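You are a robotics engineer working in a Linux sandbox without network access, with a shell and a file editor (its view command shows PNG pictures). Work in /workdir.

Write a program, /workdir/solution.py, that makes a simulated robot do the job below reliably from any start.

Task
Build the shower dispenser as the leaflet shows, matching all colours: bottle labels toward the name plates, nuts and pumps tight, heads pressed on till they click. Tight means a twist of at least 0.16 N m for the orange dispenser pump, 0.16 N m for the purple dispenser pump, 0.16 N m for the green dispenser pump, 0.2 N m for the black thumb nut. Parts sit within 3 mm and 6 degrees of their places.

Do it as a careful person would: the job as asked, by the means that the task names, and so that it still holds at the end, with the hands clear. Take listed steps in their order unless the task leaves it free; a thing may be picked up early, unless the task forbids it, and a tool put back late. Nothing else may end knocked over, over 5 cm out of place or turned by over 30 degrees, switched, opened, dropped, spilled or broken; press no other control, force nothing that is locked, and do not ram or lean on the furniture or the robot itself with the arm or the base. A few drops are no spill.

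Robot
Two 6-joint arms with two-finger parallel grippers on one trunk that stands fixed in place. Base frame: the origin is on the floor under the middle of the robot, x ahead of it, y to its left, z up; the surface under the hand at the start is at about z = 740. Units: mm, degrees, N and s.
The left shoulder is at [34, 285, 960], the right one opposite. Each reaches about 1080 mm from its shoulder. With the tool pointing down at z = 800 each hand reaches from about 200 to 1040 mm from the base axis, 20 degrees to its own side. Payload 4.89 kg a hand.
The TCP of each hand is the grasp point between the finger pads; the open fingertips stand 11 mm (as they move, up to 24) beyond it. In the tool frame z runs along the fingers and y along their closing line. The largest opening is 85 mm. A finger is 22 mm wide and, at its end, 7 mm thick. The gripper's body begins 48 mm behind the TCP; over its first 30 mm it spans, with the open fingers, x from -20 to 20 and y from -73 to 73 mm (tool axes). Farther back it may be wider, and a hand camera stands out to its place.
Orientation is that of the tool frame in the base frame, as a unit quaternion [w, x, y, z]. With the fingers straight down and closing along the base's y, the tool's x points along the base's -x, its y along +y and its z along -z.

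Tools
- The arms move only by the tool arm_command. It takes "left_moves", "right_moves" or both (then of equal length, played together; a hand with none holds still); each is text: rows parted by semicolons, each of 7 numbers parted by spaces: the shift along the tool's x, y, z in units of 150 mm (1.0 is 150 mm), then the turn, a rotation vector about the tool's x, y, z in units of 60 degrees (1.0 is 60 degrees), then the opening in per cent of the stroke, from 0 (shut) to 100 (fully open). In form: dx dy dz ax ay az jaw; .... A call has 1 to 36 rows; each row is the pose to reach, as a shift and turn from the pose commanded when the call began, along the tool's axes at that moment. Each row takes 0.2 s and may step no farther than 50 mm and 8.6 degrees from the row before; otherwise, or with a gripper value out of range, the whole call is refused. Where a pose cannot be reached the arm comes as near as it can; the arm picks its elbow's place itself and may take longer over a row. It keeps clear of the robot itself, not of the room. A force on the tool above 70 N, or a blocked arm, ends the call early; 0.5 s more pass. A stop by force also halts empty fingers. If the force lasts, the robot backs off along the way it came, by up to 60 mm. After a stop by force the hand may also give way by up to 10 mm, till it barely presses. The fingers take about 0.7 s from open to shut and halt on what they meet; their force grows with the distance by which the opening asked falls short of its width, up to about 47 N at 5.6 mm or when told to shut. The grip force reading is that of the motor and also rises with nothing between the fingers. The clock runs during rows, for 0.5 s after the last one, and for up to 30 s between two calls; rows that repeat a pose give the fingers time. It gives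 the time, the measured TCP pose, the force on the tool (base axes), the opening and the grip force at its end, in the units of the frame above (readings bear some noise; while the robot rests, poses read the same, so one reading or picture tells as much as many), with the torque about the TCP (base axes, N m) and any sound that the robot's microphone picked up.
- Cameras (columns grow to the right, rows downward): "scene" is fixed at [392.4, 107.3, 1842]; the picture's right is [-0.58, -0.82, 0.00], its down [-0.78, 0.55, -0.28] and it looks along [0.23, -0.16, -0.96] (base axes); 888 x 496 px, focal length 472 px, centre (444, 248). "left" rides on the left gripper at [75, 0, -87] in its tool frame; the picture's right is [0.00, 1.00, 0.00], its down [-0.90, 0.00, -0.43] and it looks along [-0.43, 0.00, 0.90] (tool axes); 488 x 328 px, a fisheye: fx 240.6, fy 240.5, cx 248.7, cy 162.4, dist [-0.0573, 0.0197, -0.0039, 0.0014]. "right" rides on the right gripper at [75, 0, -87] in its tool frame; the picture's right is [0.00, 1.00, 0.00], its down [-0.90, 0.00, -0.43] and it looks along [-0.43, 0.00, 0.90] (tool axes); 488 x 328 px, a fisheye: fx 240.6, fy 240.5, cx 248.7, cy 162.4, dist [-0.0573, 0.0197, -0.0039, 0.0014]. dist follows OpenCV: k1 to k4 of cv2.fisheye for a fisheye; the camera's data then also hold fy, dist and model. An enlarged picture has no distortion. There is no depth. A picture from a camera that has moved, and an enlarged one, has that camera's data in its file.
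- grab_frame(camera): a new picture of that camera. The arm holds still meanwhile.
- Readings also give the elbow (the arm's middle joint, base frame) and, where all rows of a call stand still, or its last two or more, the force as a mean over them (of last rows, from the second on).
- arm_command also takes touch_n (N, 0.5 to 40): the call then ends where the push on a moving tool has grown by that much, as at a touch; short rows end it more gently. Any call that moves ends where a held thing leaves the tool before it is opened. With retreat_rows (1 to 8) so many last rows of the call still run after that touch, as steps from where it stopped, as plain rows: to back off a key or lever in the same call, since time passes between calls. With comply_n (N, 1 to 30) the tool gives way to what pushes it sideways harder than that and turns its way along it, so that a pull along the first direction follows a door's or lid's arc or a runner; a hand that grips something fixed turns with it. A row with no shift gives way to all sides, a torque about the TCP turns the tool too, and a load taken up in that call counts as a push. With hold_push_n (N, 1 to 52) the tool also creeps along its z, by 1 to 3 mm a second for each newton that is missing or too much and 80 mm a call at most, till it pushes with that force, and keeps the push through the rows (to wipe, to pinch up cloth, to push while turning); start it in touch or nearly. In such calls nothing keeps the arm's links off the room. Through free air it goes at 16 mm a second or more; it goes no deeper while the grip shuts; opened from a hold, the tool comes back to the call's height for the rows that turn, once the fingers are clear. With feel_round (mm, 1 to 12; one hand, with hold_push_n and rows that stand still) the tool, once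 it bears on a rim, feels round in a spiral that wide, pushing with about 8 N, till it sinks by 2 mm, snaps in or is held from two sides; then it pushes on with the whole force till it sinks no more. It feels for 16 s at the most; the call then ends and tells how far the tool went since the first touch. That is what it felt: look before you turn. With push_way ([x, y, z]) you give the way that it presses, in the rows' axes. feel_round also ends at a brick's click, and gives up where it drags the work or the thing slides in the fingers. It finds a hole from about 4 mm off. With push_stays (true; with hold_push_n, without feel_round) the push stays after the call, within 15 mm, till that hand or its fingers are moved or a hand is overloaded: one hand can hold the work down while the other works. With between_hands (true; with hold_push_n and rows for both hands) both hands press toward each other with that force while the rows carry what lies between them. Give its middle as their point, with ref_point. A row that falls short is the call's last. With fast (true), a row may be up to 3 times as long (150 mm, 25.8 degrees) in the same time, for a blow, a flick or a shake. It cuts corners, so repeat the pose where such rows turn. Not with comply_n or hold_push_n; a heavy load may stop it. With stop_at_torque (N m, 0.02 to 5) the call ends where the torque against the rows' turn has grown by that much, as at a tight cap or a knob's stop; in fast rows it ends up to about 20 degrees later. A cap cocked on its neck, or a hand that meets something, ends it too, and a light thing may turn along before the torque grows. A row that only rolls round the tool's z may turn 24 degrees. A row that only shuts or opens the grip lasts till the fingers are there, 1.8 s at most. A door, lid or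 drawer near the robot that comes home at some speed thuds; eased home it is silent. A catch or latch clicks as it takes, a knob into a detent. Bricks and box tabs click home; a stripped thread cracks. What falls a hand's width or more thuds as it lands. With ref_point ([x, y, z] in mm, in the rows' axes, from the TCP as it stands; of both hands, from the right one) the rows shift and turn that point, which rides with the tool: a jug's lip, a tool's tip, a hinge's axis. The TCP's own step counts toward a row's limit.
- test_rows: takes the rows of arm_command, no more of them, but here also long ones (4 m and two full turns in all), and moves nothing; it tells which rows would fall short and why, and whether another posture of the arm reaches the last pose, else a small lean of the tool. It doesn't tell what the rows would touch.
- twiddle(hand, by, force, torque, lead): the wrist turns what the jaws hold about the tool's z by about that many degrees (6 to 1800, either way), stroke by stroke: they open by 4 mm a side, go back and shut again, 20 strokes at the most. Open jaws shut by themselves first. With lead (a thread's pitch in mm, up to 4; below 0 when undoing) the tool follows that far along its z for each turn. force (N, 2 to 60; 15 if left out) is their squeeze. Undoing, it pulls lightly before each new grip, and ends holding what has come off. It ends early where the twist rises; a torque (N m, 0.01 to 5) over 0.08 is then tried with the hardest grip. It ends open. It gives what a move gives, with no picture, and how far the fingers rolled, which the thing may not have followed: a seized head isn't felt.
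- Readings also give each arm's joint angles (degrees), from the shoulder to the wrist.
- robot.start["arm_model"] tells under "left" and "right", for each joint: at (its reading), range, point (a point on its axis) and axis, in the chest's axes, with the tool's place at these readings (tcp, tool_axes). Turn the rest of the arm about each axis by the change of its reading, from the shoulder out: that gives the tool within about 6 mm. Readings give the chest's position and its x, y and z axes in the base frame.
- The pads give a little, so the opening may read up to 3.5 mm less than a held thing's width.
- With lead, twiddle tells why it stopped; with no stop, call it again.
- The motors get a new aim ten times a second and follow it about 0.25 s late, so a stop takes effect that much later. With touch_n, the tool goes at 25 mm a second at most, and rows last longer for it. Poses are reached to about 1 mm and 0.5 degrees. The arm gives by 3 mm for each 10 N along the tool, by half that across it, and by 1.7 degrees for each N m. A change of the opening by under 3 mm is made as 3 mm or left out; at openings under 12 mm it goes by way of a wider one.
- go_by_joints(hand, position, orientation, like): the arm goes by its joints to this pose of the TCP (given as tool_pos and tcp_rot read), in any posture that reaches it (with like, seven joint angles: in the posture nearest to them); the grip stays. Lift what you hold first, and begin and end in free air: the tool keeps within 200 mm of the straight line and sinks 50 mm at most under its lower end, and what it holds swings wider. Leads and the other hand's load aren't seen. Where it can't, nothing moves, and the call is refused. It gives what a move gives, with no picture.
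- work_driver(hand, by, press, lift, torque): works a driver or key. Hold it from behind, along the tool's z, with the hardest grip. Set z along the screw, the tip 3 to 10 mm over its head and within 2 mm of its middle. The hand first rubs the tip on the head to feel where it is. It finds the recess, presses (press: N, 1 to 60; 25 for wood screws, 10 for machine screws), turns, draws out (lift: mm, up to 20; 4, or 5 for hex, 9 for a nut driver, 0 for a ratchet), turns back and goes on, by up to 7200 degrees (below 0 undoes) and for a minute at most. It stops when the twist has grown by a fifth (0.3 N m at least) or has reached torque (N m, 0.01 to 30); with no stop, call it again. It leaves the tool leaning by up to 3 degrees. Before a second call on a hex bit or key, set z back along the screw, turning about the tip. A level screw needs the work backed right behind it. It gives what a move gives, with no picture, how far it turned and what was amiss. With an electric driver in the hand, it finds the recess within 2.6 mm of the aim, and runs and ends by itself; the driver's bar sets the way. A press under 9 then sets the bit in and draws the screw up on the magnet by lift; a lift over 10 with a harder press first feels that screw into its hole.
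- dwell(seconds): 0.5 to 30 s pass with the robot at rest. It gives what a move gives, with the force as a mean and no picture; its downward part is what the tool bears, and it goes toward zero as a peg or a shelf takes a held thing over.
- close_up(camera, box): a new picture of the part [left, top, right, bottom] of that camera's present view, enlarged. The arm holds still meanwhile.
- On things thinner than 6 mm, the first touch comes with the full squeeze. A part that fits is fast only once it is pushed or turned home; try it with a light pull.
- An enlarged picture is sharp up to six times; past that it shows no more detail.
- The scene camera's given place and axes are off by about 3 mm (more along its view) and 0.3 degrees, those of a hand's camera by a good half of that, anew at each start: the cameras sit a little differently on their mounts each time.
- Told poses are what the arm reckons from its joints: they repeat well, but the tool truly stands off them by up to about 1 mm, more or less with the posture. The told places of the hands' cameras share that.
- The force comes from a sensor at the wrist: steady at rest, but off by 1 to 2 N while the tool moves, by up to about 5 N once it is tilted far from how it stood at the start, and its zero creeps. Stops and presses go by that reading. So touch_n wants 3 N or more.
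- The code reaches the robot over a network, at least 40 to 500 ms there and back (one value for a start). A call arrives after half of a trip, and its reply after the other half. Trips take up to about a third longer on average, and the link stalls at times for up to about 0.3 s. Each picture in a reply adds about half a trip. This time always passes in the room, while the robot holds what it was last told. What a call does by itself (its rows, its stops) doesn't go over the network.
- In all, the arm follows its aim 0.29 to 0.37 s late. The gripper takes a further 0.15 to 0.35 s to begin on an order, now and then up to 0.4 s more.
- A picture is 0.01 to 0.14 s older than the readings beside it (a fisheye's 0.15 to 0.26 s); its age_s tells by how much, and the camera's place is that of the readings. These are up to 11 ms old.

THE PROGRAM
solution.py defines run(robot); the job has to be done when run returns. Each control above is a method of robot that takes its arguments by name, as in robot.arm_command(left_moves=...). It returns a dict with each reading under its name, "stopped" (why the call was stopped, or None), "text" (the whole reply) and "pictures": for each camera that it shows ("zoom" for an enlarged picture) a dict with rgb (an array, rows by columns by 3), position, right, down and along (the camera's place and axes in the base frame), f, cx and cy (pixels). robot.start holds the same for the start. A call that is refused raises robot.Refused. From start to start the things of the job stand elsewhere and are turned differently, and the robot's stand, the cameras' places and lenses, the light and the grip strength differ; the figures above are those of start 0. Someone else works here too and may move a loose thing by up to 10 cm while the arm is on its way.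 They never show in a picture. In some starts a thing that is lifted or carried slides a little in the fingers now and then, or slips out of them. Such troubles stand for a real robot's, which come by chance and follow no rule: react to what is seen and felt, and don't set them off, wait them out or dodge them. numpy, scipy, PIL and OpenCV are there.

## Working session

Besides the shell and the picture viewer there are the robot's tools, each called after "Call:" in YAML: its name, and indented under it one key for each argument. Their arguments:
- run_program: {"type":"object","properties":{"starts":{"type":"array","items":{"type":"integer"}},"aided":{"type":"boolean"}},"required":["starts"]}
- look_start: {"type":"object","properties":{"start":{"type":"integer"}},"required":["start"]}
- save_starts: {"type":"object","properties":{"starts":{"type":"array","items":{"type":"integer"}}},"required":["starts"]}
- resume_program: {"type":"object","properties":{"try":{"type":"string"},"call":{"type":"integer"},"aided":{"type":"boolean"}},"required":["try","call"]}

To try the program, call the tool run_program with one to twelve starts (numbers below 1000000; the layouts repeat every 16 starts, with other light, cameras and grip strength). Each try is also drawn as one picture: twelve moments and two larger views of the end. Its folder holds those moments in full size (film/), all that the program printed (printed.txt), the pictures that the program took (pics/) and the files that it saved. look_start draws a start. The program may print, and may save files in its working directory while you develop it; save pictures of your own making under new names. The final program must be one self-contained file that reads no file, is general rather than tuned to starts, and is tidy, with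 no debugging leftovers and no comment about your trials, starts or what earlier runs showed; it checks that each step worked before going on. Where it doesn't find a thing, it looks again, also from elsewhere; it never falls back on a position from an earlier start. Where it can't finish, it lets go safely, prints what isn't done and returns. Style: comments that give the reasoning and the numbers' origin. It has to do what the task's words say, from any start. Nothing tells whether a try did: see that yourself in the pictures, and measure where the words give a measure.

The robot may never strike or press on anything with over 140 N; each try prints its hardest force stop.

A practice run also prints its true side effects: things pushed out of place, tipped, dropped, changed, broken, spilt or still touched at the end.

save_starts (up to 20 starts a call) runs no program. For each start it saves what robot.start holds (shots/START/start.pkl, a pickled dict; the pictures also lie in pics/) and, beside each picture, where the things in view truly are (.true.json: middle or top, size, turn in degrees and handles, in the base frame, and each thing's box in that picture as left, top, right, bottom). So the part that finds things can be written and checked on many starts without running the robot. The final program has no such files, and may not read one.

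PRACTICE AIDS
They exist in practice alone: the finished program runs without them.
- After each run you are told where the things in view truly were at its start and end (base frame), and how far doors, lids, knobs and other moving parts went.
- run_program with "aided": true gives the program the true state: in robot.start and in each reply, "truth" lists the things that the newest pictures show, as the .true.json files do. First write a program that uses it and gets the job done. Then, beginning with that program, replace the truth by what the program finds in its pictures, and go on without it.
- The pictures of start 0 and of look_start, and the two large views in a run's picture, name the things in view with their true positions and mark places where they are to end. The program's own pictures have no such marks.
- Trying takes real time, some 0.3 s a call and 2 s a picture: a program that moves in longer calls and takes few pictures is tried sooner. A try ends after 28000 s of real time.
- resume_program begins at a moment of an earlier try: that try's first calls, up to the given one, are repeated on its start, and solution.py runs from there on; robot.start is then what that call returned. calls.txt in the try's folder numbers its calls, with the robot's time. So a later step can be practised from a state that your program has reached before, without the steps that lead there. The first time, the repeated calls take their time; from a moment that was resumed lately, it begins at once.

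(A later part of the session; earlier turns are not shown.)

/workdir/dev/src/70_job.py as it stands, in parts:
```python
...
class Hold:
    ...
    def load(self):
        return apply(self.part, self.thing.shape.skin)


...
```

```bash
cd /workdir/dev; cat src/60_bench.py
```

```text
# ---------------------------------------------------------------------------------------------
# The bench: what is where, and the looking that it takes to know
# ---------------------------------------------------------------------------------------------

KIT = {(shape, colour): 1 for shape in (BOTTLE, PUMP, HEAD) for colour in COLOURS}
KIT.update({(SPACER, None): 2, (BAR, None): 1, (NUT, "black"): 2})
HOLDERS = {SPACER: PEGS_AT, BAR: [BAR_AT], PUMP: RACK_SEATS}
TABLE_HEIGHT = 740.0  # as described; the hand cameras measure it

# Tool poses over the board for the left hand, mirrored for the right: x, y, z, yaw and lean.
# Turning the hand shows how its camera is turned and shifted, leaning it how far forward it sits.
CALIBRATION_POSES = [((-130, 0, 210), 0, (0, 0, 0)), ((-30, 40, 210), -90, (0, 0, 0)),
                     ((-30, -40, 210), 90, (0, 0, 0)), ((0, 130, 190), 0, (-30, 0, 0)),
                     ((-130, 0, 180), 90, (0, -30, 0))]
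# Wide views: two that cover a half of the table, then those that see behind the rack, into the
# far corners and past whatever stands in the way.
SURVEY_POSES = [((-10, 150, 340), 0, (0, 12, 0)), ((-10, 400, 340), 0, (0, 12, 0))]
FURTHER_POSES = [((190, 290, 250), 0, (0, 0, 0)), ((-60, 0, 280), 0, (0, 0, 0)),
                 ((150, 430, 260), 90, (15, 0, 0)), ((-80, 430, 280), 0, (25, 0, 0)),
                 ((120, 60, 230), 0, (0, -10, 0)), ((-160, 270, 230), 0, (0, -15, 0)),
                 ((220, 420, 260), 0, (10, -20, 0))]


def ball(middle, radius):
    return middle + radius * np.vstack([np.eye(3), -np.eye(3), np.zeros(3)])


class Bench:
    def __init__(self, robot):
        self.robot = robot
        self.arms = [Arm(robot, "left"), Arm(robot, "right")]
        self.board = self.leaflet = self.bracket = self.colours = None
        self.loose, self.fitted = [], {}

    # -- The map ------------------------------------------------------------------------------

    @property
    def floor(self):
        return self.board[2, 3]

    def ground(self):
        return [Thing(BOARD, self.board), Thing(TABLE, self.board)]

    def others(self, without=None):
        things = [Thing(WOODWORK, self.board), Thing(WALLS, self.board), self.leaflet, self.bracket,
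                  *self.loose, *self.fitted.values()]
        return [thing for thing in things if thing is not without]

    def of_kind(self, shape, colour):
        return [t for t in self.loose if t.shape is shape and t.colour == colour]

    def missing(self):
        known = collections.Counter((t.shape, t.colour) for t in [*self.loose, *self.fitted.values()])
        return [kind for kind, count in KIT.items() if known[kind] < count]

    def replace(self, old, new):
        self.loose = [t for t in self.loose if t is not old] + ([new] if new else [])
        return new

    # -- Getting about ------------------------------------------------------------------------

    @staticmethod
    def parking(arm):
        """High, beside the trunk: out of the other arm's way and of the scene camera's."""
        return tool_down((330, 370 * arm.sign, 1100))

    def nearest_arm(self, point):
        return self.arms[int(point[1] < self.board[1, 3])]

    def park(self, arm):
        if norm(arm.T[:3, 3] - self.parking(arm)[:3, 3]) > 20:
            self.travel(arm, self.parking(arm), alone=False)

    def travel(self, arm, goal, opening=FULL_OPEN, load=None, alone=True):
        """Takes the hand to a pose, with the other arm out of the way."""
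        if alone:
            self.park(self.arms[arm is self.arms[0]])
        obstacles = Obstacles(self.ground() + self.others())
        width = opening if load is None else arm.width
        for stops in ([goal], [self.parking(arm), goal]):
            ways = [route(arm, obstacles, self.floor, a, b, width, load) for a, b in zip([arm.T] + stops, stops)]
            if all(ways):
                corners = [T for _, way in ways for T in way]
                if load is None:
                    return arm.go(*corners, opening=opening)
                return arm.go(*corners[:-1])  # a load stays up, to be let down by touch
        raise Trouble(f"no way for the {arm.side} arm")

    def over_board(self, arm, place, yaw, lean):
        mirror = vec(1, arm.sign, 1)
        return self.board @ tool_down(mirror * place, yaw * arm.sign, mirror * lean * arm.sign)

    def viewpoint(self, arm, points, screens, earlier, facing):
        """A tool pose from which the camera sees some points unhidden, and from a new side."""
        middle, radius = points.mean(0), np.linalg.norm(points - points.mean(0), axis=1).max()
        obstacles = Obstacles(self.ground() + self.others())
        screens = [t for t in screens if Obstacles([t]).gaps(middle[None], 250.0)[0] < 250]
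        points, spread = points[::len(points) // 40 + 1], min(13, 3 + radius / 8)
        yaw_now = yaw_and_lean(arm.T)[0]

        def sides():
            for azimuth, zenith in itertools.product(range(0, 360, 30), (15, 28, 42, 58)):
                way = turn(azimuth * Z) @ turn(zenith * Y) @ Z
                # The fingertips are 100 mm under the camera, and are to clear a standing bottle.
                eye = middle + way * max(175 + 1.6 * radius, (self.floor + 245 - middle[2]) / way[2])
                apart = min([norm(swing(way, unit(e - middle))) for e in earlier] + [50])
                yield (0.3 * abs(zenith - 28) + (50 - apart)
                       + (0 if facing is None else 200 * max(0, 0.45 - way @ facing))), eye

        def sight_lines(eye):
            entry = np.min([t.entry(eye, points - eye) for t in screens] + [np.full(len(points), np.inf)], 0)
            yield 100 * np.mean(entry < 0.99) + 15 * np.mean(np.isfinite(entry)), eye

        def stances(eye):
            way = unit(middle - eye)
            for yaw, lean in itertools.product(range(-135, 136, 45), (0, 0.5, 1)):
                R = tool_down(eye, yaw, lean * swing(-Z, way))[:3, :3]
                x, y, z = way @ R
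                ahead, aside = np.degrees(np.arctan2([-x, abs(y)], z))
                T = pose(eye - R @ CAMERA[:3, 3], R)
                # Between -13 and 37 degrees from the tool's axis no finger is in the picture.
                if -12 + spread < ahead < 37 - spread and aside < 33 and arm.reaches(T):
                    yield abs(yaw - yaw_now) / 12 + norm(T[:3, 3] - arm.T[:3, 3]) / 50 + 14 * lean, T

        def has_room(T):
            if min(obstacles.hand_gap(T, FULL_OPEN), obstacles.arm_gap(arm, T)) > 18:
                yield 0, T

        T = cheapest(sides(), sight_lines, stances, has_room, patience=300)
        if T is None:
            raise Trouble("no place to look from")
        return T

    def study(self, arm, points, subject=None, earlier=(), count=2, facing=None):
        """Adds close views of some points, which belong to the subject if that is on the map."""
        views, screens = list(earlier), self.others(subject)
        middle, radius = points.mean(0), np.linalg.norm(points - points.mean(0), axis=1).max()
        for _ in range(count):
            self.travel(arm, self.viewpoint(arm, points, screens, [v.eye for v in views], facing))
            views.append(arm.look(ball(middle, radius + 28)).behind(screens + self.ground()))
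        return views

    # -- First bearings -----------------------------------------------------------------------

    def take_bearings(self):
        for arm in self.arms:
            arm.go(at_height(arm.T, max(arm.T[2, 3], 1040)), self.parking(arm), opening=FULL_OPEN)
        scene = View(self.robot.grab_frame(camera="scene")["pictures"]["scene"], Camera())
        self.board = find_board(scene, TABLE_HEIGHT + BOARD_THICK)
        for arm in self.arms:
            if self.board is None:
                arm.go(tool_down((540, 100 * arm.sign, 1250)))
                wide = arm.look(np.array([(x, y, TABLE_HEIGHT) for x in (400, 950) for y in (-600, 600)]))
                self.board = find_board(wide, TABLE_HEIGHT + BOARD_THICK)
                arm.go(self.parking(arm))
        if self.board is None:
            raise Trouble("the parts board is not to be seen")
        self.leaflet = find_leaflet(scene, self.board)
        self.bracket = Thing(BRACKET, self.board @ pose(BRACKET_AT))
        levels = [self.calibrate(arm) for arm in self.arms]
        self.board = at_height(self.board, np.mean(levels))
        self.bracket = self.bracket.at(at_height(self.bracket.T, self.floor))

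    def calibrate(self, arm):
        """Learns a hand camera's errors on the bar and the bracket; gives the board's level."""
        views = []
        for stance in CALIBRATION_POSES:
            self.travel(arm, self.over_board(arm, *stance))
            corners = [(x, y, z) for x, z in ((-135, 20), (95, 0), (45, 125)) for y in (-140, 140)]
            views.append(arm.look(apply(self.board, corners)).behind([]))
        both = Thing(Shape([BOARD.blocks[0]], [BAR.marks + BAR_AT, BRACKET.marks + BRACKET_AT], slice(0)), self.board)
        both = fit(slide(both, views, (24, 24, 0), 2)[0], views, LEVEL, (5, 4, 3))
        bar, bracket = Thing(BAR, both.T @ pose(BAR_AT)), Thing(BRACKET, both.T @ pose(BRACKET_AT))
        bar, = calibrate([bar], views, arm.camera, (4, 3, 2, 1.5))
        bracket = slide(bracket.at(at_height(bracket.T, bar.T[2, 3] - BAR_AT[2])), views, (4, 4, 0), 0.5)[0]
        bar, bracket = calibrate([bar, bracket], views, arm.camera, (1.5, 1.2, 1, 1, 1))
        if support(bracket, views) < 0.5:
            raise Trouble("the bracket is not to be seen")
        self.bracket, self.board = bracket, bracket.T @ pose(-BRACKET_AT)
        bare = apply(self.board, [(x, y, 0) for x in range(-60, -10, 5) for y in range(-120, 121, 10)])
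        arm.camera.tint = np.median(np.vstack([sample(v.chroma, v.project(bare)[None])[0] for v in views]), axis=0)
        self.colours = plate_colours(bracket, views[0])
        return self.floor

    # -- Finding parts ------------------------------------------------------------------------

    def at_rest(self, thing, views):
        """Sets a thing exactly upright, if it is nearly so on the board, the table or its holder."""
        T = thing.T
        if thing.shape in (SPACER, BAR) and T[2, 2] < 0:  # these are the same either way up
            T = T @ pose(2 * thing.shape.bulk, turn(180 * Y))
        levels = self.floor + vec(0, -BOARD_THICK, *[at[2] for at in HOLDERS.get(thing.shape, [])])
        level = levels[np.abs(levels - T[2, 3]).argmin()]
        if tilt_of(T) > 4 or abs(level - T[2, 3]) > 3.5:
            return thing.at(T)
        return fit(thing.at(upright((*T[:2, 3], level), yaw_of(T))), views, ON_TABLE, (1.5, 1, 1))

    def measure(self, arm, thing):
        """Looks closely at a loose thing and updates the map; None if it is not there."""
        views = self.study(arm, thing.points, thing)
        found = None
        if thing.colour and not self.in_holder(thing):
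            found = recognise(thing.shape, thing.colour, views, thing.middle)
        else:
            guess = fit(slide(thing, views, (6, 6, 0), 1.0)[0], views, FREE, CLOSING_IN[2:])
            found = guess if support(guess, views) > 0.35 else None
        found = self.replace(thing, found and self.at_rest(found, views))
        if found and found.shape is BOTTLE:
            found = self.replace(found, self.turned_to_label(arm, found, views))
        return found

    def in_holder(self, thing):
        return any(norm(apply(self.board, at) - thing.T[:3, 3]) < 8 for at in HOLDERS.get(thing.shape, []))

    def turned_to_label(self, arm, bottle, views):
        """The same bottle, with its frame's x on the side that bears the label."""
        for attempt in range(4):
            signs = label_signs(bottle, views)
            open_sides = [k for k in range(4) if signs[k] is None]
            best = max(range(4), key=lambda k: signs[k] or 0)
            if (signs[best] or 0) > 0.2 or len(open_sides) == 1:
                quarter = best if (signs[best] or 0) > 0.2 else open_sides[0]
                return bottle.at(bottle.T @ upright((0, 0, 0), 90 * quarter))
            normals = [bottle.T[:3, :3] @ turn(90 * k * Z) @ X for k in open_sides or range(4)]
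            normals = [n for n in normals if n[2] > -0.7]
            views = self.study(arm, bottle.points, bottle, views, 1, normals[attempt % len(normals)])
        raise Trouble(f"the {bottle.colour} bottle's label is not to be seen")

    def wide_view(self, arm, stance):
        """A view of the table from a stance, drawn in toward the shoulder if out of reach."""
        T, obstacles = self.over_board(arm, *stance), Obstacles(self.others())
        for _ in range(12):
            if arm.reaches(T) and min(obstacles.hand_gap(T, FULL_OPEN), obstacles.arm_gap(arm, T)) > 20:
                break
            T = shifted(T, 20 * unit(vec(1, 1, 0) * (self.board[:3, 3] + (-400, 200 * arm.sign, 0) - T[:3, 3])))
        self.travel(arm, T)
        corners = [(x, y, 350) for x in (-300, 140) for y in (-230, 230)]
        return arm.look(apply(arm.T, corners))

    def sightings(self, view):
        """Patches of colour on the table that no known thing explains: (area, colour, point)."""
        scale = float(view.scale(view.on_level(view.centre, self.floor)))
        x, y, _ = np.moveaxis(apply(inverse(self.board), view.on_level(view.pixels(), self.floor - BOARD_THICK)), 2, 0)
        blind, found = view.draw(view.hand, 5) | (x < TABLE_FRONT + 6) | (x > 500) | (abs(y) > TABLE_SIDE - 40), []
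        for colour in sorted({colour for _, colour in self.missing() if colour}):
            alike = [t for t in self.others() if t.shape is not WALLS and (
                colour == "black" or t.colour == colour or t.shape is LEAFLET_ROOM
                or t.shape is (WOODWORK if colour == "orange" else None))]
            plates = [] if len(self.fitted) > 5 else [Thing(Shape(BRACKET.blocks[3:4]), self.bracket.T)]
            for uv, area, mask in view.blobs(colour, scale, blind | view.draw(alike + plates, 3 + 3 * scale)):
                point = view.on_level(uv, self.floor + (45 if area > 1500 else 5))
                merit = nut_likeness(view, mask, point) if colour == "black" else area - 60
                found.append((merit, colour, point))
        return found

    def examine(self, colour, point, large):
        """Looks closely at a sighting, and puts what it is on the map."""
        arm = self.nearest_arm(point)
        views = self.study(arm, ball(point, 65 if large else 25))
        for shape in (BOTTLE, NUT, HEAD, PUMP):
            if (shape, colour) in self.missing():
                thing = recognise(shape, colour, views, point)
                if thing and all(norm(thing.middle - t.middle) > 12 for t in self.others()):
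                    self.loose.append(self.at_rest(thing, views))
                    return

    def check_holders(self, views):
        """Puts on the map the spacers, bar and pumps that are in their holders."""
        for shape, places in HOLDERS.items():
            for place in places:
                T = self.board @ pose(place)
                colours = [colour for s, colour in self.missing() if s is shape]
                if not colours or any(norm(t.T[:3, 3] - T[:3, 3]) < 15 for t in self.loose):
                    continue
                if shape is PUMP:
                    paints = {c: max(paint_on(Thing(PUMP, T, c), v) or 0 for v in views) for c in COLOURS}
                    # The rack's wood has something of orange, so the other colours go first.
                    colour = max(paints, key=lambda c: paints[c] * (0.3 if c == "orange" else 1))
                    if colour not in colours:
                        continue
                self.loose.append(Thing(shape, T, colour if shape is PUMP else None))

    def follow_up(self, views, tried):
        """Examines what these views show of the missing parts, the largest first."""
        for thing in self.loose:
            paints = [paint_on(thing, v.behind(self.others(thing))) for v in views if thing.colour]
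            if max((p for p in paints if p is not None), default=1) < 0.1:
                self.replace(thing, None)
        while True:
            fresh = [s for view in views for s in self.sightings(view)
                     if s[0] > 0 and all(s[1] != colour or norm(s[2] - point) > 25 for colour, point in tried)]
            if not fresh:
                return
            merit, colour, point = max(fresh, key=lambda s: s[0])
            tried.append((colour, point))
            try:
                self.examine(colour, point, merit > 1500)
            except Trouble as trouble:
                print("passing over a sighting:", trouble)

    def survey(self, wanted=()):
        """Looks the table over; goes on from further places while a wanted kind is missing."""
        views = [self.wide_view(arm, stance) for arm in self.arms[::-1] for stance in SURVEY_POSES]
        self.check_holders(views)
        self.follow_up(views, [])
        for stance, arm in itertools.product(FURTHER_POSES, self.arms[::-1]):
            if all(self.of_kind(*kind) for kind in wanted):
                break
            self.follow_up([self.wide_view(arm, stance)], [])
```

```bash
cd /workdir/dev; cat src/70_job.py; cat data.py; cat x0.py | head -80
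```

```text
# ---------------------------------------------------------------------------------------------
# Handling the parts
# ---------------------------------------------------------------------------------------------

TOUCH = 5.0  # N; the force reading is off by up to 2 N while the tool moves
# A nut or a pump meets its thread this far over its seat, and a head its catch.
STAND_OFF = {NUT: 7.0, PUMP: 6.0, HEAD: 6.0}
# Pitch, and the twist to reach: the 0.2 and 0.16 N m asked for, with 40 % in hand.
THREADS = {NUT: (1.25, 0.28), PUMP: (3.0, 0.23)}
# The turns about its axis that leave a part the same.
ALIKE = {BOTTLE: (0,), HEAD: (0,), BAR: (0, 180)}
# Where to try again when a part comes down on a rim: two rings, a chamfer's width apart.
RETRIES = [r * turn(a * Z) @ X for r, step in ((1.4, 60), (2.8, 36)) for a in range(0, 360, step)]

# seat is the part's pose in the bracket's frame; mate names the step whose part it goes on.
Step = collections.namedtuple("Step", "name shape colour seat mate")


def stages(colours):
    """The leaflet's steps. The heights add up from the parts' sizes."""
    bays, studs = list(zip(colours, BAY_Y)), list(zip(("left", "right"), STUD_Y))
    return [
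        [Step(f"{c} bottle", BOTTLE, c, upright((0, y, 5), 180), None) for c, y in bays],
        [Step(f"{side} spacer", SPACER, None, upright((0, y, 5)), None) for side, y in studs],
        [Step("lock bar", BAR, None, upright((0, 0, 100)), None)],
        [Step(f"{side} nut", NUT, "black", upright((0, y, 108)), None) for side, y in studs],
        [Step(f"{c} pump", PUMP, c, upright((0, y, 113)), f"{c} bottle") for c, y in bays],
        [Step(f"{c} head", HEAD, c, upright((0, y, 138), 180), f"{c} pump") for c, y in bays],
    ]


class Hold:
    """A part in a hand."""

    def __init__(self, arm, thing, grip):
        self.arm, self.thing, self.grip = arm, thing, grip
        # The pads have drawn the part to the middle and squared it; the rest is as it lay.
        seen, planned = inverse(arm.T) @ thing.T, inverse(grip.G)
        self.part = pose(planned[:3, 3] + (seen - planned)[:3, 3] * (1, 0, 1), planned[:3, :3])
        self.first_sight = None

    def check(self):
        """The opening may read 3.5 mm under a held part's width."""
        if not -4 < self.arm.width - self.grip.width < 3:
            raise Trouble(f"the fingers stand at {self.arm.width:.1f} mm, not on a part of {self.grip.width} mm")

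    def watch(self):
        """Measures how the part has slid or swung between the pads since the first call."""
        self.check()
        T, thing = self.arm.T, self.thing.at(self.arm.T @ self.part)
        views = [self.arm.look(ball(thing.middle, thing.shape.radius + 14)).behind([])]
        ways = np.zeros((6, 4))
        ways[:3, 0], ways[:3, 1], ways[3:, 2] = T[:3, 0], T[:3, 2], T[:3, 1]
        ways = ways[:, :3]
        if self.first_sight is None:
            seen = fit(thing, views, ways, (1.5, 1, 1, 0.8))
            self.first_sight = inverse(T) @ seen.T, self.part, support(seen, views)
            return
        first, gripped, _ = self.first_sight
        pivot = apply(T, (tip_reach(self.grip.width) - 6) * Z)
        guesses = [thing.at(moved(thing.T, ways @ (dx, dz, np.radians(swung)), pivot))
                   for dx in (0, -4, 4) for dz in (0, 4, 8, 13) for swung in (0, -7, 7, -15, 15)]
        seen = max((fit(g, views, ways, (3, 2, 1.5, 1, 1, 0.8)) for g in guesses), key=lambda g: support(g, views))
        self.part = inverse(T) @ seen.T @ inverse(first) @ gripped

    def tool_for(self, goal):
        return goal @ inverse(self.part)

    @property
    def load(self):
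        return apply(self.part, self.thing.shape.skin)


class Job:
    def __init__(self, robot):
        self.bench = Bench(robot)
        self.hold = None
        self.done = set()

    # -- Picking up and putting down ----------------------------------------------------------

    def plan(self, thing, leans, goals, to_side=False):
        bench = self.bench
        ground, others = bench.ground(), bench.others(thing)
        obstacles = Obstacles(ground + others)
        things = [thing]
        if thing.shape is SPACER and tilt_of(thing.T) > 45:  # either end may become the top
            things.append(thing.at(thing.T @ pose(2 * SPACER.bulk, turn(180 * Y))))
        options = [(cost, (t, grip)) for t in things for cost, grip in grips(t, obstacles, leans, to_side)]
        return plan_move(bench.arms, ground, others, bench.floor, options, goals)

    def pick(self, plan, listed):
        """Takes the thing as planned; listed is its entry on the map."""
        bench, (arm, thing, grip, opening, _) = self.bench, plan
        bench.travel(arm, backed_off(thing.T @ grip.G, grip.back), opening)
        # A last look: someone may have moved it while the arm was on its way.
        views = [arm.look(ball(thing.middle, thing.shape.radius + 16)).behind(bench.others(listed))]
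        seen = fit(slide(thing, views, (3, 3, 0), 0.6)[0], views, ON_TABLE, (1.5, 1, 1, 0.8))
        painted = paint_on(seen, views[0]) if thing.colour else None
        if support(seen, views) < 0.3 or (painted is not None and painted < 0.3):
            bench.replace(listed, None)
            raise Trouble("it is no longer there")
        T = seen.T @ grip.G
        arm.go(backed_off(T, grip.back))
        if not arm.move(T, touch_n=TOUCH) and norm(arm.T[:3, 3] - T[:3, 3]) > 2.5:
            arm.go(backed_off(T, grip.back))
            raise Trouble("the fingers met something")
        bench.replace(listed, None)
        arm.set_jaw(0)
        self.hold = Hold(arm, seen, grip)
        self.hold.watch()

    def carry(self, goal):
        """Takes the held part to over its goal."""
        hold = self.hold
        self.bench.travel(hold.arm, hold.tool_for(goal), load=hold.load)
        hold.watch()

    def lower(self, goal, reach=4.0):
        """Lets the held part down till it touches; gives its height over the goal."""
        arm, T = self.hold.arm, self.hold.tool_for(goal)
        arm.go(at_height(T, max(arm.T[2, 3], T[2, 3])))
        if arm.T[2, 3] < T[2, 3] + 12 or arm.move(shifted(T, 10 * Z), touch_n=TOUCH):
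            arm.move(shifted(T, -reach * Z), step=1.5, touch_n=TOUCH)
        self.hold.check()
        return arm.T[2, 3] - T[2, 3]

    def let_go(self):
        arm, grip = self.hold.arm, self.hold.grip
        self.hold = None
        arm.set_jaw(grip.width + LET_GO)
        arm.go(backed_off(arm.T, grip.back))

    def insert(self, goal):
        """Lets the held part down into its place, trying round it if it lands on a rim."""
        arm = self.hold.arm
        for aside in [np.zeros(3)] + RETRIES:
            if self.lower(shifted(goal, aside)) < (2.0 if self.hold.thing.shape is HEAD else 3.0):
                return
            arm.go(shifted(arm.T, 4 * Z))
            self.hold.watch()
        raise Trouble("it does not go in")

    def free_spots(self, thing):
        """Places on the board with room round them, the roomiest and nearest first."""
        bench = self.bench
        spots = apply(bench.board, [(x, s * y, 0) for x in (-110, -60, -10) for y in range(170, 340, 40) for s in (1, -1)])
        room = Obstacles(bench.others(thing)).gaps(spots + 20 * Z, 90.0)
        costs = 90 - room + np.linalg.norm(spots - thing.middle, axis=1) / 10
        return [spots[i] for i in np.argsort(costs)[:3] if room[i] > 40]

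    def rearrange(self, thing):
        """Stands a part up at a free spot, or else lays it there so that that can be done next."""
        spots, leans = self.free_spots(thing), range(-165, 166, 15)

        def goals(grip):
            R = turn(swing(grip.up, Z))
            R = turn(-heading(R @ (Z if grip.up[2] == 0 else X)) * Z) @ R
            height = -(thing.shape.points @ grip.up).min() * Z - (R @ thing.shape.bulk) * (1, 1, 0)
            for (rank, spot), yaw in itertools.product(enumerate(spots), range(0, 360, 30)):
                # Lying with its top toward the robot, a part is taken with the hand leaning that way.
                away = abs(yaw - 180) / 6 if grip.up[2] == 0 else 0
                yield 4 * rank + away, upright(spot, yaw) @ pose(height, R)

        plan = thing.shape is not PUMP and self.plan(thing, leans, goals) or self.plan(thing, leans, goals, True)
        if not plan:
            raise Trouble("there is no room to take it")
        self.pick(plan, thing)
        self.carry(plan.goal)
        self.lower(plan.goal, reach=8)
        put = self.hold.thing.at(plan.arm.T @ self.hold.part)
        self.let_go()
        self.bench.loose.append(put)

    # -- Fitting ------------------------------------------------------------------------------

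    def measure_seat(self, arm, step):
        """Where a part has to go, as this arm sees it."""
        bench = self.bench
        nominal = bench.bracket.T @ step.seat
        mate = bench.fitted.get(step.mate, bench.bracket)
        whole = step.shape in (BOTTLE, BAR)
        top = apply(bench.bracket.T, (*step.seat[:2, 3], max(STUD_TOP, step.seat[2, 3]) - 2))
        views = bench.study(arm, mate.points if whole else ball(top, 8), mate)
        ways = ON_TABLE if whole else FREE[:, :2]
        seen = fit(slide(mate, views, (3, 3, 0), 0.5)[0], views, ways, (1.2, 1, 0.8, 0.8))
        if support(seen, views) < 0.3:
            raise Trouble("its place is not to be seen")
        if whole:
            bench.bracket = seen
        if step.mate:
            return pose((*seen.T[:2, 3], nominal[2, 3]), nominal[:3, :3])
        return seen.T @ step.seat

    def tighten(self, arm, step):
        lead, torque = THREADS[step.shape]
        rolled = 0.0
        while rolled < 1.6 * 360 * STAND_OFF[step.shape] / lead:
            arm.call("twiddle", hand=arm.side, by=1800, force=15, torque=torque, lead=lead)
            arm.jaw = arm.width
            rolled += float(re.search(r"fingers rolled: (-?[\d.]+)", arm.text)[1]) + 1
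            if "rose to the torque" in arm.text:
                return
            if arm.stopped:
                raise Trouble(f"turning was stopped: {arm.stopped}")
        raise Trouble("it turns without getting tight")

    def press(self, arm):
        """Presses a head on, harder and harder till it clicks."""
        arm.heard = ""
        for force in (18, 26, 32):
            arm.play([(arm.T, arm.jaw)] * 7, hold_push_n=force, push_way=list(-arm.T[2, :3]))
            if "snap" in arm.heard:
                return True
        return False

    def verify(self, arm, step):
        """Looks whether a part sits in its place, and notes it as fitted."""
        bench = self.bench
        wanted = bench.fitted[step.name]
        views = bench.study(arm, wanted.points, wanted)
        seen = fit(wanted, views, LEVEL, CLOSING_IN)
        self.last = seen, views
        return seen

    def fit_part(self, step):
        bench = self.bench
        nominal = bench.bracket.T @ step.seat
        if not bench.of_kind(step.shape, step.colour):
            bench.survey([(step.shape, step.colour)])
        candidates = bench.of_kind(step.shape, step.colour)
        if not candidates:
            raise Trouble("it is not to be found")
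        thing = min(candidates, key=lambda t: norm(t.middle - nominal[:3, 3]))
        thing = bench.measure(bench.nearest_arm(thing.middle), thing)
        if not thing:
            raise Trouble("it is not where it was")
        spins = ALIKE.get(step.shape, range(0, 360, 30))
        leans = {NUT: (0,), BAR: (0,), PUMP: range(-75, 76, 15), SPACER: range(-75, 76, 15)}.get(step.shape, (0, -15, 15, -30, 30))
        meeting = shifted(nominal, STAND_OFF.get(step.shape, 0) * Z)
        plan = self.plan(thing, leans, lambda grip: [(0, meeting @ upright((0, 0, 0), a)) for a in spins])
        if not plan:
            return self.rearrange(thing)
        arm = plan.arm
        seat = self.measure_seat(arm, step)
        goal = shifted(seat, STAND_OFF.get(step.shape, 0) * Z) @ inverse(meeting) @ plan.goal
        self.pick(plan, thing)
        self.carry(goal)
        self.insert(goal)
        bench.fitted[step.name] = Thing(step.shape, seat, step.colour)
        if step.shape in THREADS:
            self.tighten(arm, step)
        if step.shape is HEAD:
            print("snap", self.press(arm))
        self.let_go()
        self.verify(arm, step)
        self.done.add(step.name)

    def recover(self):
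        if self.hold:
            self.let_go()

    def build(self):
        self.bench.take_bearings()
        self.bench.survey([(BOTTLE, colour) for colour in COLOURS])
        for stage in stages(self.bench.colours):
            pending = collections.deque(stage)
            for _ in range(5 * len(stage) + 3):
                step = pending[0]
                try:
                    self.fit_part(step)
                except Trouble as trouble:
                    print(f"{step.name}: {trouble}")
                    self.recover()
                    pending.rotate(-1)
                if step.name in self.done:
                    pending.remove(step)
                if not pending:
                    break
            else:
                return


def run(robot):
    job = Job(robot)
    job.build()
    for arm in job.bench.arms:
        job.bench.park(arm)
import pickle,glob,numpy as np,cv2
def load(s,run='00[789]'):
    f=sorted(glob.glob(f'/workdir/runs/{run}_start{s}/log.pkl'))[-1]
    return pickle.load(open(f,'rb'))
def grid(ims,cols,sc=1,path='/tmp/a.png',bright=True):
    out=[]
    for im in ims:
        if bright: im=(np.clip(im/max(80,np.percentile(im,99.5)),0,1)**.75*255).astype('u1')
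        out.append(cv2.resize(im,None,fx=sc,fy=sc,interpolation=cv2.INTER_AREA))
    h=max(i.shape[0] for i in out);w=max(i.shape[1] for i in out)
    M=np.zeros((h*((len(out)+cols-1)//cols),w*cols,3),'u1')
    for k,i in enumerate(out): M[k//cols*h:k//cols*h+i.shape[0],k%cols*w:k%cols*w+i.shape[1]]=i
    cv2.imwrite(path,M[...,::-1])
import sys; sys.path.insert(0,'/workdir')
def shape_of(n,S):
    for k,sh in (('bottle',S.BOTTLE),('spacer',S.SPACER),('bar',S.BAR),('nut',S.NUT),('head',S.HEAD),('dispenser pump',S.PUMP),('bracket',S.BRACKET)):
        if k in n: return sh
def box_centre(t):
    p=t.shape.points; return t.T[:3,:3]@((p.min(0)+p.max(0))/2)+t.T[:3,3]
def overlay(view,things):
    import solution as S
    im=(np.clip(view.rgb/max(80,np.percentile(view.rgb,99.5)),0,1)**.75*255).astype('u1').copy()
    h=view.hidden(things[0].middle)
    im[h]=im[h]//2+np.array([60,0,0],'u1')
    for t in things:
        P,uv,n,o=S.edges(t,view)
        for p,q,oo in zip(uv,n,o):
            d=np.array([q[1],-q[0]])*2.5
            cv2.line(im,tuple(((p-d)*8).astype(int)),tuple(((p+d)*8).astype(int)),(255,0,0) if oo else (0,0,255),1,cv2.LINE_AA,3)
    return im
def mkviews(s,S,run='00[789]',cal=True):
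    log,truth=load(s,run); cams={'left':S.Camera(),'right':S.Camera(),None:S.Camera()}
    B=np.array([*[t for t in truth if 'board' in t['name']][0]['centre'][:2],749]); out=[]; done=set()
    for tag,side,T,aim,w,c,tr in log:
        hand=[S.Thing(S.Shape(S.finger_blocks(w)+S.HAND_BODY[:1]),T)] if side else []
        v=S.View(c,cams[side],hand); out.append((tag,side,v)); v.truth=tr
        if side not in done:
            m=v.draw([S.Thing(S.BOARD,S.pose(B))]); cams[side].tint=np.median(v.chroma[m],0); done.add(side)
    for side in ('left','right') if cal else ():
        vs=[v.behind([]) for tag,sd,v in out if tag=='calib' and sd==side]
        bar=S.Thing(S.BAR,S.pose(B+S.BAR_AT)); br=S.Thing(S.BRACKET,S.pose(B+S.BRACKET_AT))
        bar,=S.calibrate([bar],vs,cams[side],(4,3,2,1.5))
        br=br.at(S.shifted(bar.T,S.BRACKET_AT-S.BAR_AT)); br,q2=S.slide(br,vs,(3,3,0),.5)
        S.calibrate([bar,br],vs,cams[side],(1.5,1.2,1,1,1))
    return out,truth,B,cams
import numpy as np, pickle, time
from scipy.spatial.transform import Rotation as Rot
A=np.array
def quat2R(q): return Rot.from_quat([q[1],q[2],q[3],q[0]]).as_matrix()
def rz(a): return Rot.from_euler('z',a,degrees=True).as_matrix()
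def rv(v): return Rot.from_rotvec(np.radians(v)).as_matrix()
DOWN=np.diag([-1.,1,-1])
def down(yaw=0,pitch=0): return rz(yaw)@rv([0,-pitch,0])@DOWN
class Bot:
    def __init__(s,robot):
        s.robot=robot; s.r=robot.start; s.jaw={'left':100,'right':100}; s.n=0
    def pose(s,h): return A(s.r[h+'_tool_pos'],float),quat2R(s.r[h+'_tcp_rot'])
    def call(s,name,**k):
        r=getattr(s.robot,name)(**k); s.n+=1
        if 'left_tool_pos' in r: s.r=r
        return r
    def say(s,h,tag=''):
        r=s.r
        R=quat2R(r[h+'_tcp_rot']); print(s.n,tag,r['clock'],r[h+'_tool_pos'],'yaw %.1f'%np.degrees(np.arctan2(-R[1,0],-R[0,0])),'F',r[h+'_ft_force'],'Tz',r[h+'_ft_torque'][2],'w',r[h+'_gripper_width'],r[h+'_finger_force'],[x[:230] for x in extra(r)] or '')
    def go(s,h,p=None,R=None,jaw=None,step=45,astep=8,hold=0,**k):
        p0,R0=s.pose(h)
        p=p0 if p is None else A(p,float); R=R0 if R is None else R
        if jaw is not None: s.jaw[h]=jaw
        d=R0.T@(p-p0); w=np.degrees(Rot.from_matrix(R0.T@R).as_rotvec())
        n=int(max(1,np.ceil(np.linalg.norm(d)/step),np.ceil(np.linalg.norm(w)/astep)))
        if n+hold>36:
            f=(36-hold)/n*.99
            s.go(h,p0+f*(p-p0),R0@rv(w*f),step=step,astep=astep,**k)
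            if s.r['stopped']: return s.r
            return s.go(h,p,R,step=step,astep=astep,hold=hold,**k)
        rows=[np.r_[d/150*i/n,w/60*i/n,s.jaw[h]] for i in range(1,n+1)]
        rows+=[rows[-1]]*hold
        r=s.call('arm_command',**{h+'_moves':';'.join(' '.join('%.5f'%x for x in q) for q in rows)},**k)
        if r['stopped'] or k: s.say(h,'go')
        return r
    def cam(s,h):
        p,R=s.pose(h); c=dict(s.robot.start['pictures'].get(h) or FISH)
        c.update(position=p+R@[75,0,-87],right=R@[0,1,0],down=R@[-.9026,0,-.4305],along=R@[-.4305,0,.9026]); return c
    def zoom(s,h,P,size):
        c=s.cam(h); P=A(P,float)
        E=A([P+size/2*(a*c['right']+b*c['down']) for a,b in((1,0),(-1,0),(0,1),(0,-1))])
        uv=project(c,E); lo=np.maximum(uv.min(0),0); hi=np.minimum(uv.max(0),[487,327])
        r=s.call('close_up',camera=h,box=[int(lo[0]),int(lo[1]),int(hi[0]),int(hi[1])])
        return r['pictures']['zoom']
    def view(s,h,P,dist,yaw,pitch,size=None):
        R=down(yaw,pitch); al=R@[-.4305,0,.9026]
        s.go(h,A(P)-al*dist-R@[75,0,-87],R,hold=1)
        if size: return s.zoom(h,P,size)
FISH=dict(f=240.6,fy=240.5,cx=248.7,cy=162.4,dist=[-0.0573,0.0197,-0.0039,0.0014],model='fisheye')
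def project(c,P):
    Q=(P-c['position'])@A([c['right'],c['down'],c['along']]).T
    if c.get('model')=='fisheye':
        r=np.hypot(Q[:,0],Q[:,1])+1e-9; t=np.arctan2(r,Q[:,2]); k=c['dist']
        td=t*(1+k[0]*t**2+k[1]*t**4+k[2]*t**6+k[3]*t**8)
        return np.c_[c['cx']+c['f']*td*Q[:,0]/r,c['cy']+c['fy']*td*Q[:,1]/r]
    return np.c_[c['cx']+c['f']*Q[:,0]/Q[:,2],c['cy']+c['f']*Q[:,1]/Q[:,2]]
def tip(w): return 11+np.sqrt(57.4**2-(w/2-5.5)**2)-43.9
def pc(w): return float(np.clip(w/85*100,0,100))
def extra(r): return [l for l in r['text'].split('\n') if not l.startswith(('left_','right_','chest','clock','left j','right j','stopped in row'))]
def turn(b,h,yaw):
    p,R=b.pose(h); y0=getattr(b,'yaw',{}).get(h,0); b.yaw=getattr(b,'yaw',{}); b.yaw[h]=yaw
    for y in np.linspace(y0,yaw,int(abs(yaw-y0)//120)+2)[1:]: b.go(h,p,down(y),astep=8)
def tr(b,cam='scene',key=''):
    r=b.call('grab_frame',camera=cam)
    for t in r.get('truth',[]):
        if key in t['name']: print('   T',t['name'],t['centre'],t['yaw'],t['tilt'],t['foot_top_z'])
def pick(b,h,xy,z,yaw,w,safe=1000,grip=0):
    p,R=b.pose(h); b.go(h,[p[0],p[1],safe]); turn(b,h,yaw)
    b.go(h,[*xy,safe],down(yaw),jaw=pc(w+25),hold=1); b.go(h,[*xy,z+20],down(yaw),hold=1); b.go(h,[*xy,z],down(yaw),step=10,hold=1)
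    b.go(h,[*xy,z],down(yaw),jaw=grip,hold=5); b.say(h,'grip')
    b.go(h,[*xy,safe],down(yaw),step=30)
def over(b,h,xy,z,yaw):
    turn(b,h,yaw); p,R=b.pose(h); b.go(h,[*xy,p[2]],down(yaw)); b.go(h,[*xy,z],down(yaw),hold=1); b.go(h,[*xy,z],down(yaw),hold=1)
def let(b,h,w,up=60):
    b.go(h,jaw=pc(w+14),hold=4); p,R=b.pose(h); b.go(h,p+[0,0,up],step=20)
```

```bash
cd /workdir; ls shots/0 shots/0/pics; python3 -c "
import json,pickle
t=json.load(open('dev/truth0.json')); print(type(t), list(t)[:20] if isinstance(t,dict) else len(t))
for x in t['9'] if isinstance(t,dict) else t[9]: print(x)
s=pickle.load(open('shots/0/start.pkl','rb')); print(s.keys())
"; cat dev/e5.py; cat dev/mont.py
```

```text
shots/0:
pics
start.pkl

shots/0/pics:
000_left.json
000_left.png
000_left.true.json
000_right.json
000_right.png
000_right.true.json
000_scene.json
000_scene.png
000_scene.true.json
<class 'dict'> ['0', '1', '2', '3', '4', '5', '6', '7', '8', '9', '10', '11', '12', '13', '14', '15']
{'name': 'orange dispenser bottle', 'centre': [532.0, 141.0, 809.0], 'size': [44.0, 44.0, 120.0], 'yaw': 9.0, 'tilt': 0, 'foot_top_z': [749.0, 869.0], 'box': [405, 107, 450, 143]}
{'name': 'purple dispenser bottle', 'centre': [817.0, 312.0, 762.0], 'size': [44.0, 44.0, 120.0], 'yaw': 42.0, 'tilt': 90, 'foot_top_z': [740.0, 784.0], 'box': [415, 194, 441, 232]}
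{'name': 'green dispenser bottle', 'centre': [502.0, 241.0, 809.0], 'size': [44.0, 44.0, 120.0], 'yaw': 99.0, 'tilt': 0, 'foot_top_z': [749.0, 869.0], 'box': [435, 98, 478, 134]}
{'name': 'dispenser spacer tube', 'centre': [585.0, 270.0, 796.0], 'size': [15.0, 15.0, 95.0], 'yaw': -90.0, 'tilt': 0, 'foot_top_z': [749.0, 844.0], 'box': [441, 140, 467, 160]}
{'name': 'dispenser spacer tube', 'centre': [585.0, 190.0, 796.0], 'size': [15.0, 15.0, 95.0], 'yaw': -90.0, 'tilt': 0, 'foot_top_z': [749.0, 844.0], 'box': [421, 138, 449, 159]}
{'name': 'dispenser lock bar', 'centre': [490.0, -40.0, 765.0], 'size': [236.0, 40.0, 8.0], 'yaw': -90.0, 'tilt': 0, 'foot_top_z': [761.0, 769.0], 'box': [291, 76, 405, 109]}
{'name': 'orange dispenser pump', 'centre': [695.0, -320.0, 809.0], 'size': [33.0, 33.0, 100.0], 'yaw': -90.0, 'tilt': 0, 'foot_top_z': [759.0, 859.0], 'box': [194, 185, 213, 218]}
{'name': 'orange pump head', 'centre': [588.0, -422.0, 758.0], 'size': [21.0, 36.0, 19.0], 'yaw': -111.0, 'tilt': 0, 'foot_top_z': [749.0, 768.0], 'box': [150, 132, 163, 148]}
{'name': 'purple dispenser pump', 'centre': [695.0, -386.0, 809.0], 'size': [33.0, 33.0, 100.0], 'yaw': -90.0, 'tilt': 0, 'foot_top_z': [759.0, 859.0], 'box': [169, 186, 182, 215]}
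{'name': 'purple pump head', 'centre': [404.0, -137.0, 749.0], 'size': [21.0, 36.0, 19.0], 'yaw': -111.0, 'tilt': 39, 'foot_top_z': [729.0, 769.0], 'box': [295, 33, 310, 53]}
{'name': 'green dispenser pump', 'centre': [695.0, -254.0, 809.0], 'size': [33.0, 33.0, 100.0], 'yaw': -90.0, 'tilt': 0, 'foot_top_z': [759.0, 859.0], 'box': [230, 185, 249, 218]}
{'name': 'green pump head', 'centre': [489.0, -296.0, 758.0], 'size': [21.0, 36.0, 19.0], 'yaw': 37.0, 'tilt': 0, 'foot_top_z': [749.0, 768.0], 'box': [206, 78, 226, 95]}
{'name': 'black thumb nut', 'centre': [434.0, 164.0, 756.0], 'size': [26.0, 26.0, 14.0], 'yaw': 9.0, 'tilt': 0, 'foot_top_z': [749.0, 763.0], 'box': [422, 71, 435, 86]}
{'name': 'black thumb nut', 'centre': [482.0, -349.0, 756.0], 'size': [26.0, 26.0, 14.0], 'yaw': -117.0, 'tilt': 0, 'foot_top_z': [749.0, 763.0], 'box': [179, 77, 194, 92]}
{'name': 'dispenser parts board', 'centre': [585.0, -40.0, 782.0], 'size': [780.0, 330.0, 85.0], 'yaw': -90.0, 'tilt': 0, 'foot_top_z': [740.0, 825.0], 'box': [141, 55, 475, 210]}
{'name': 'dispenser bracket', 'centre': [630.0, -40.0, 809.0], 'size': [236.0, 60.0, 121.0], 'yaw': -90.0, 'tilt': 0, 'foot_top_z': [749.0, 870.0], 'box': [286, 142, 410, 189]}
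dict_keys(['stopped', 'text', 'clock', 'left_tool_pos', 'left_tcp_rot', 'left_ft_force', 'left_ft_torque', 'left_gripper_width', 'left_finger_force', 'left_joint angles', 'left_elbow', 'right_tool_pos', 'right_tcp_rot', 'right_ft_force', 'right_ft_torque', 'right_gripper_width', 'right_finger_force', 'right_joint angles', 'right_elbow', 'chest position', 'chest axes', 'pictures', 'arm_model'])
import time
def run(robot):
    t0=time.time()
    arms={s:Arm(robot,s) for s in('left','right')}
    truth={}
    def note(r):
        for t in r.get('truth',[]): truth[(t['name'],round(t['centre'][0]/20),round(t['centre'][1]/20))]=t
    note(robot.start)
    n=[0]
    def shot(arm,pts,tag):
        r=robot.close_up(camera=arm.side,box=zoom_box(arm,pts)); note(r)
        log.append((tag,arm.side,arm.T.copy(),arm.aim.copy(),arm.width,r['pictures']['zoom'],r.get('truth')))
    log=[]
    def ball(p,r): return p+r*np.vstack([np.eye(3),-np.eye(3)])
    def park(a): a.go(at_height(a.aim,max(a.aim[2,3],1050)),tool_down((340,BY+380*a.sign,1100)),brisk=True)
    BY=[t for t in truth.values() if 'board' in t['name']][0]['centre'][1]
    for a in arms.values(): park(a)
    r=robot.grab_frame(camera='scene'); note(r); log.append(('scene',None,None,None,None,r['pictures']['scene'],r.get('truth')))
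    B=vec(*[t for t in truth.values() if 'board' in t['name']][0]['centre'][:2],749)
    for a in arms.values():
        s=a.sign
        for y in (380,150):
            a.go(tool_down((B[0]-10,B[1]+s*y,1100),0,(0,12,0)),brisk=True,rest=2)
            shot(a,np.array([B+[x,s*y+dy,0] for x in(-240,280) for dy in(-230,0,230)]),'survey')
        for yaw,dx,dy in ((0,-130,0),(90,-30,-40),(-90,-30,40),(0,-20,0)):
            a.go(tool_down((B[0]+dx,B[1]+dy,960),yaw),brisk=True,rest=2)
            shot(a,np.array([B+[x,y,z] for x,z in((-125,20),(85,0),(45,121)) for y in(-130,130)]),'calib')
        for t in list(truth.values()):
            nm=t['name']; c=vec(*t['centre'])
            if not any(k in nm for k in('bottle','nut','head')): continue
            if ('bottle' in nm or (c[1]>B[1] and 'nut' in nm))!=(s>0): continue
            for dx,dy in ((-60,110),(-10,-110)):
                try: a.go(tool_down((min(c[0]+dx,B[0]+170),np.clip(c[1]+dy,BY-490,BY+490),960 if 'bottle' in nm else 930)),brisk=True,rest=2)
                except Trouble as e: print(e); continue
                shot(a,ball(c,95 if 'bottle' in nm else 45),nm)
        park(a)
    import pickle; pickle.dump((log,list(truth.values())),open('log.pkl','wb'))
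    print(t0,time.time()-t0)
import sys,glob
import numpy as np
from PIL import Image,ImageDraw
# usage: mont.py out cols scale files...
out,cols,sc=sys.argv[1],int(sys.argv[2]),float(sys.argv[3]); fs=sys.argv[4:]
ims=[Image.open(f).convert('RGB') for f in fs]
def br(i):
    a=np.asarray(i)/255.; a=np.clip(a/max(.3,np.percentile(a,99.5)),0,1)**.75
    return Image.fromarray((a*255).astype('uint8'))
ims=[br(i).resize((int(i.width*sc),int(i.height*sc)),Image.LANCZOS) for i in ims]
w=max(i.width for i in ims);h=max(i.height for i in ims)
M=Image.new('RGB',(w*cols,h*((len(ims)+cols-1)//cols)))
for k,(i,f) in enumerate(zip(ims,fs)):
    ImageDraw.Draw(i).text((3,3),f.split('/')[-1],fill=(255,255,0))
    M.paste(i,((k%cols)*w,(k//cols)*h))
M.save(out)
```

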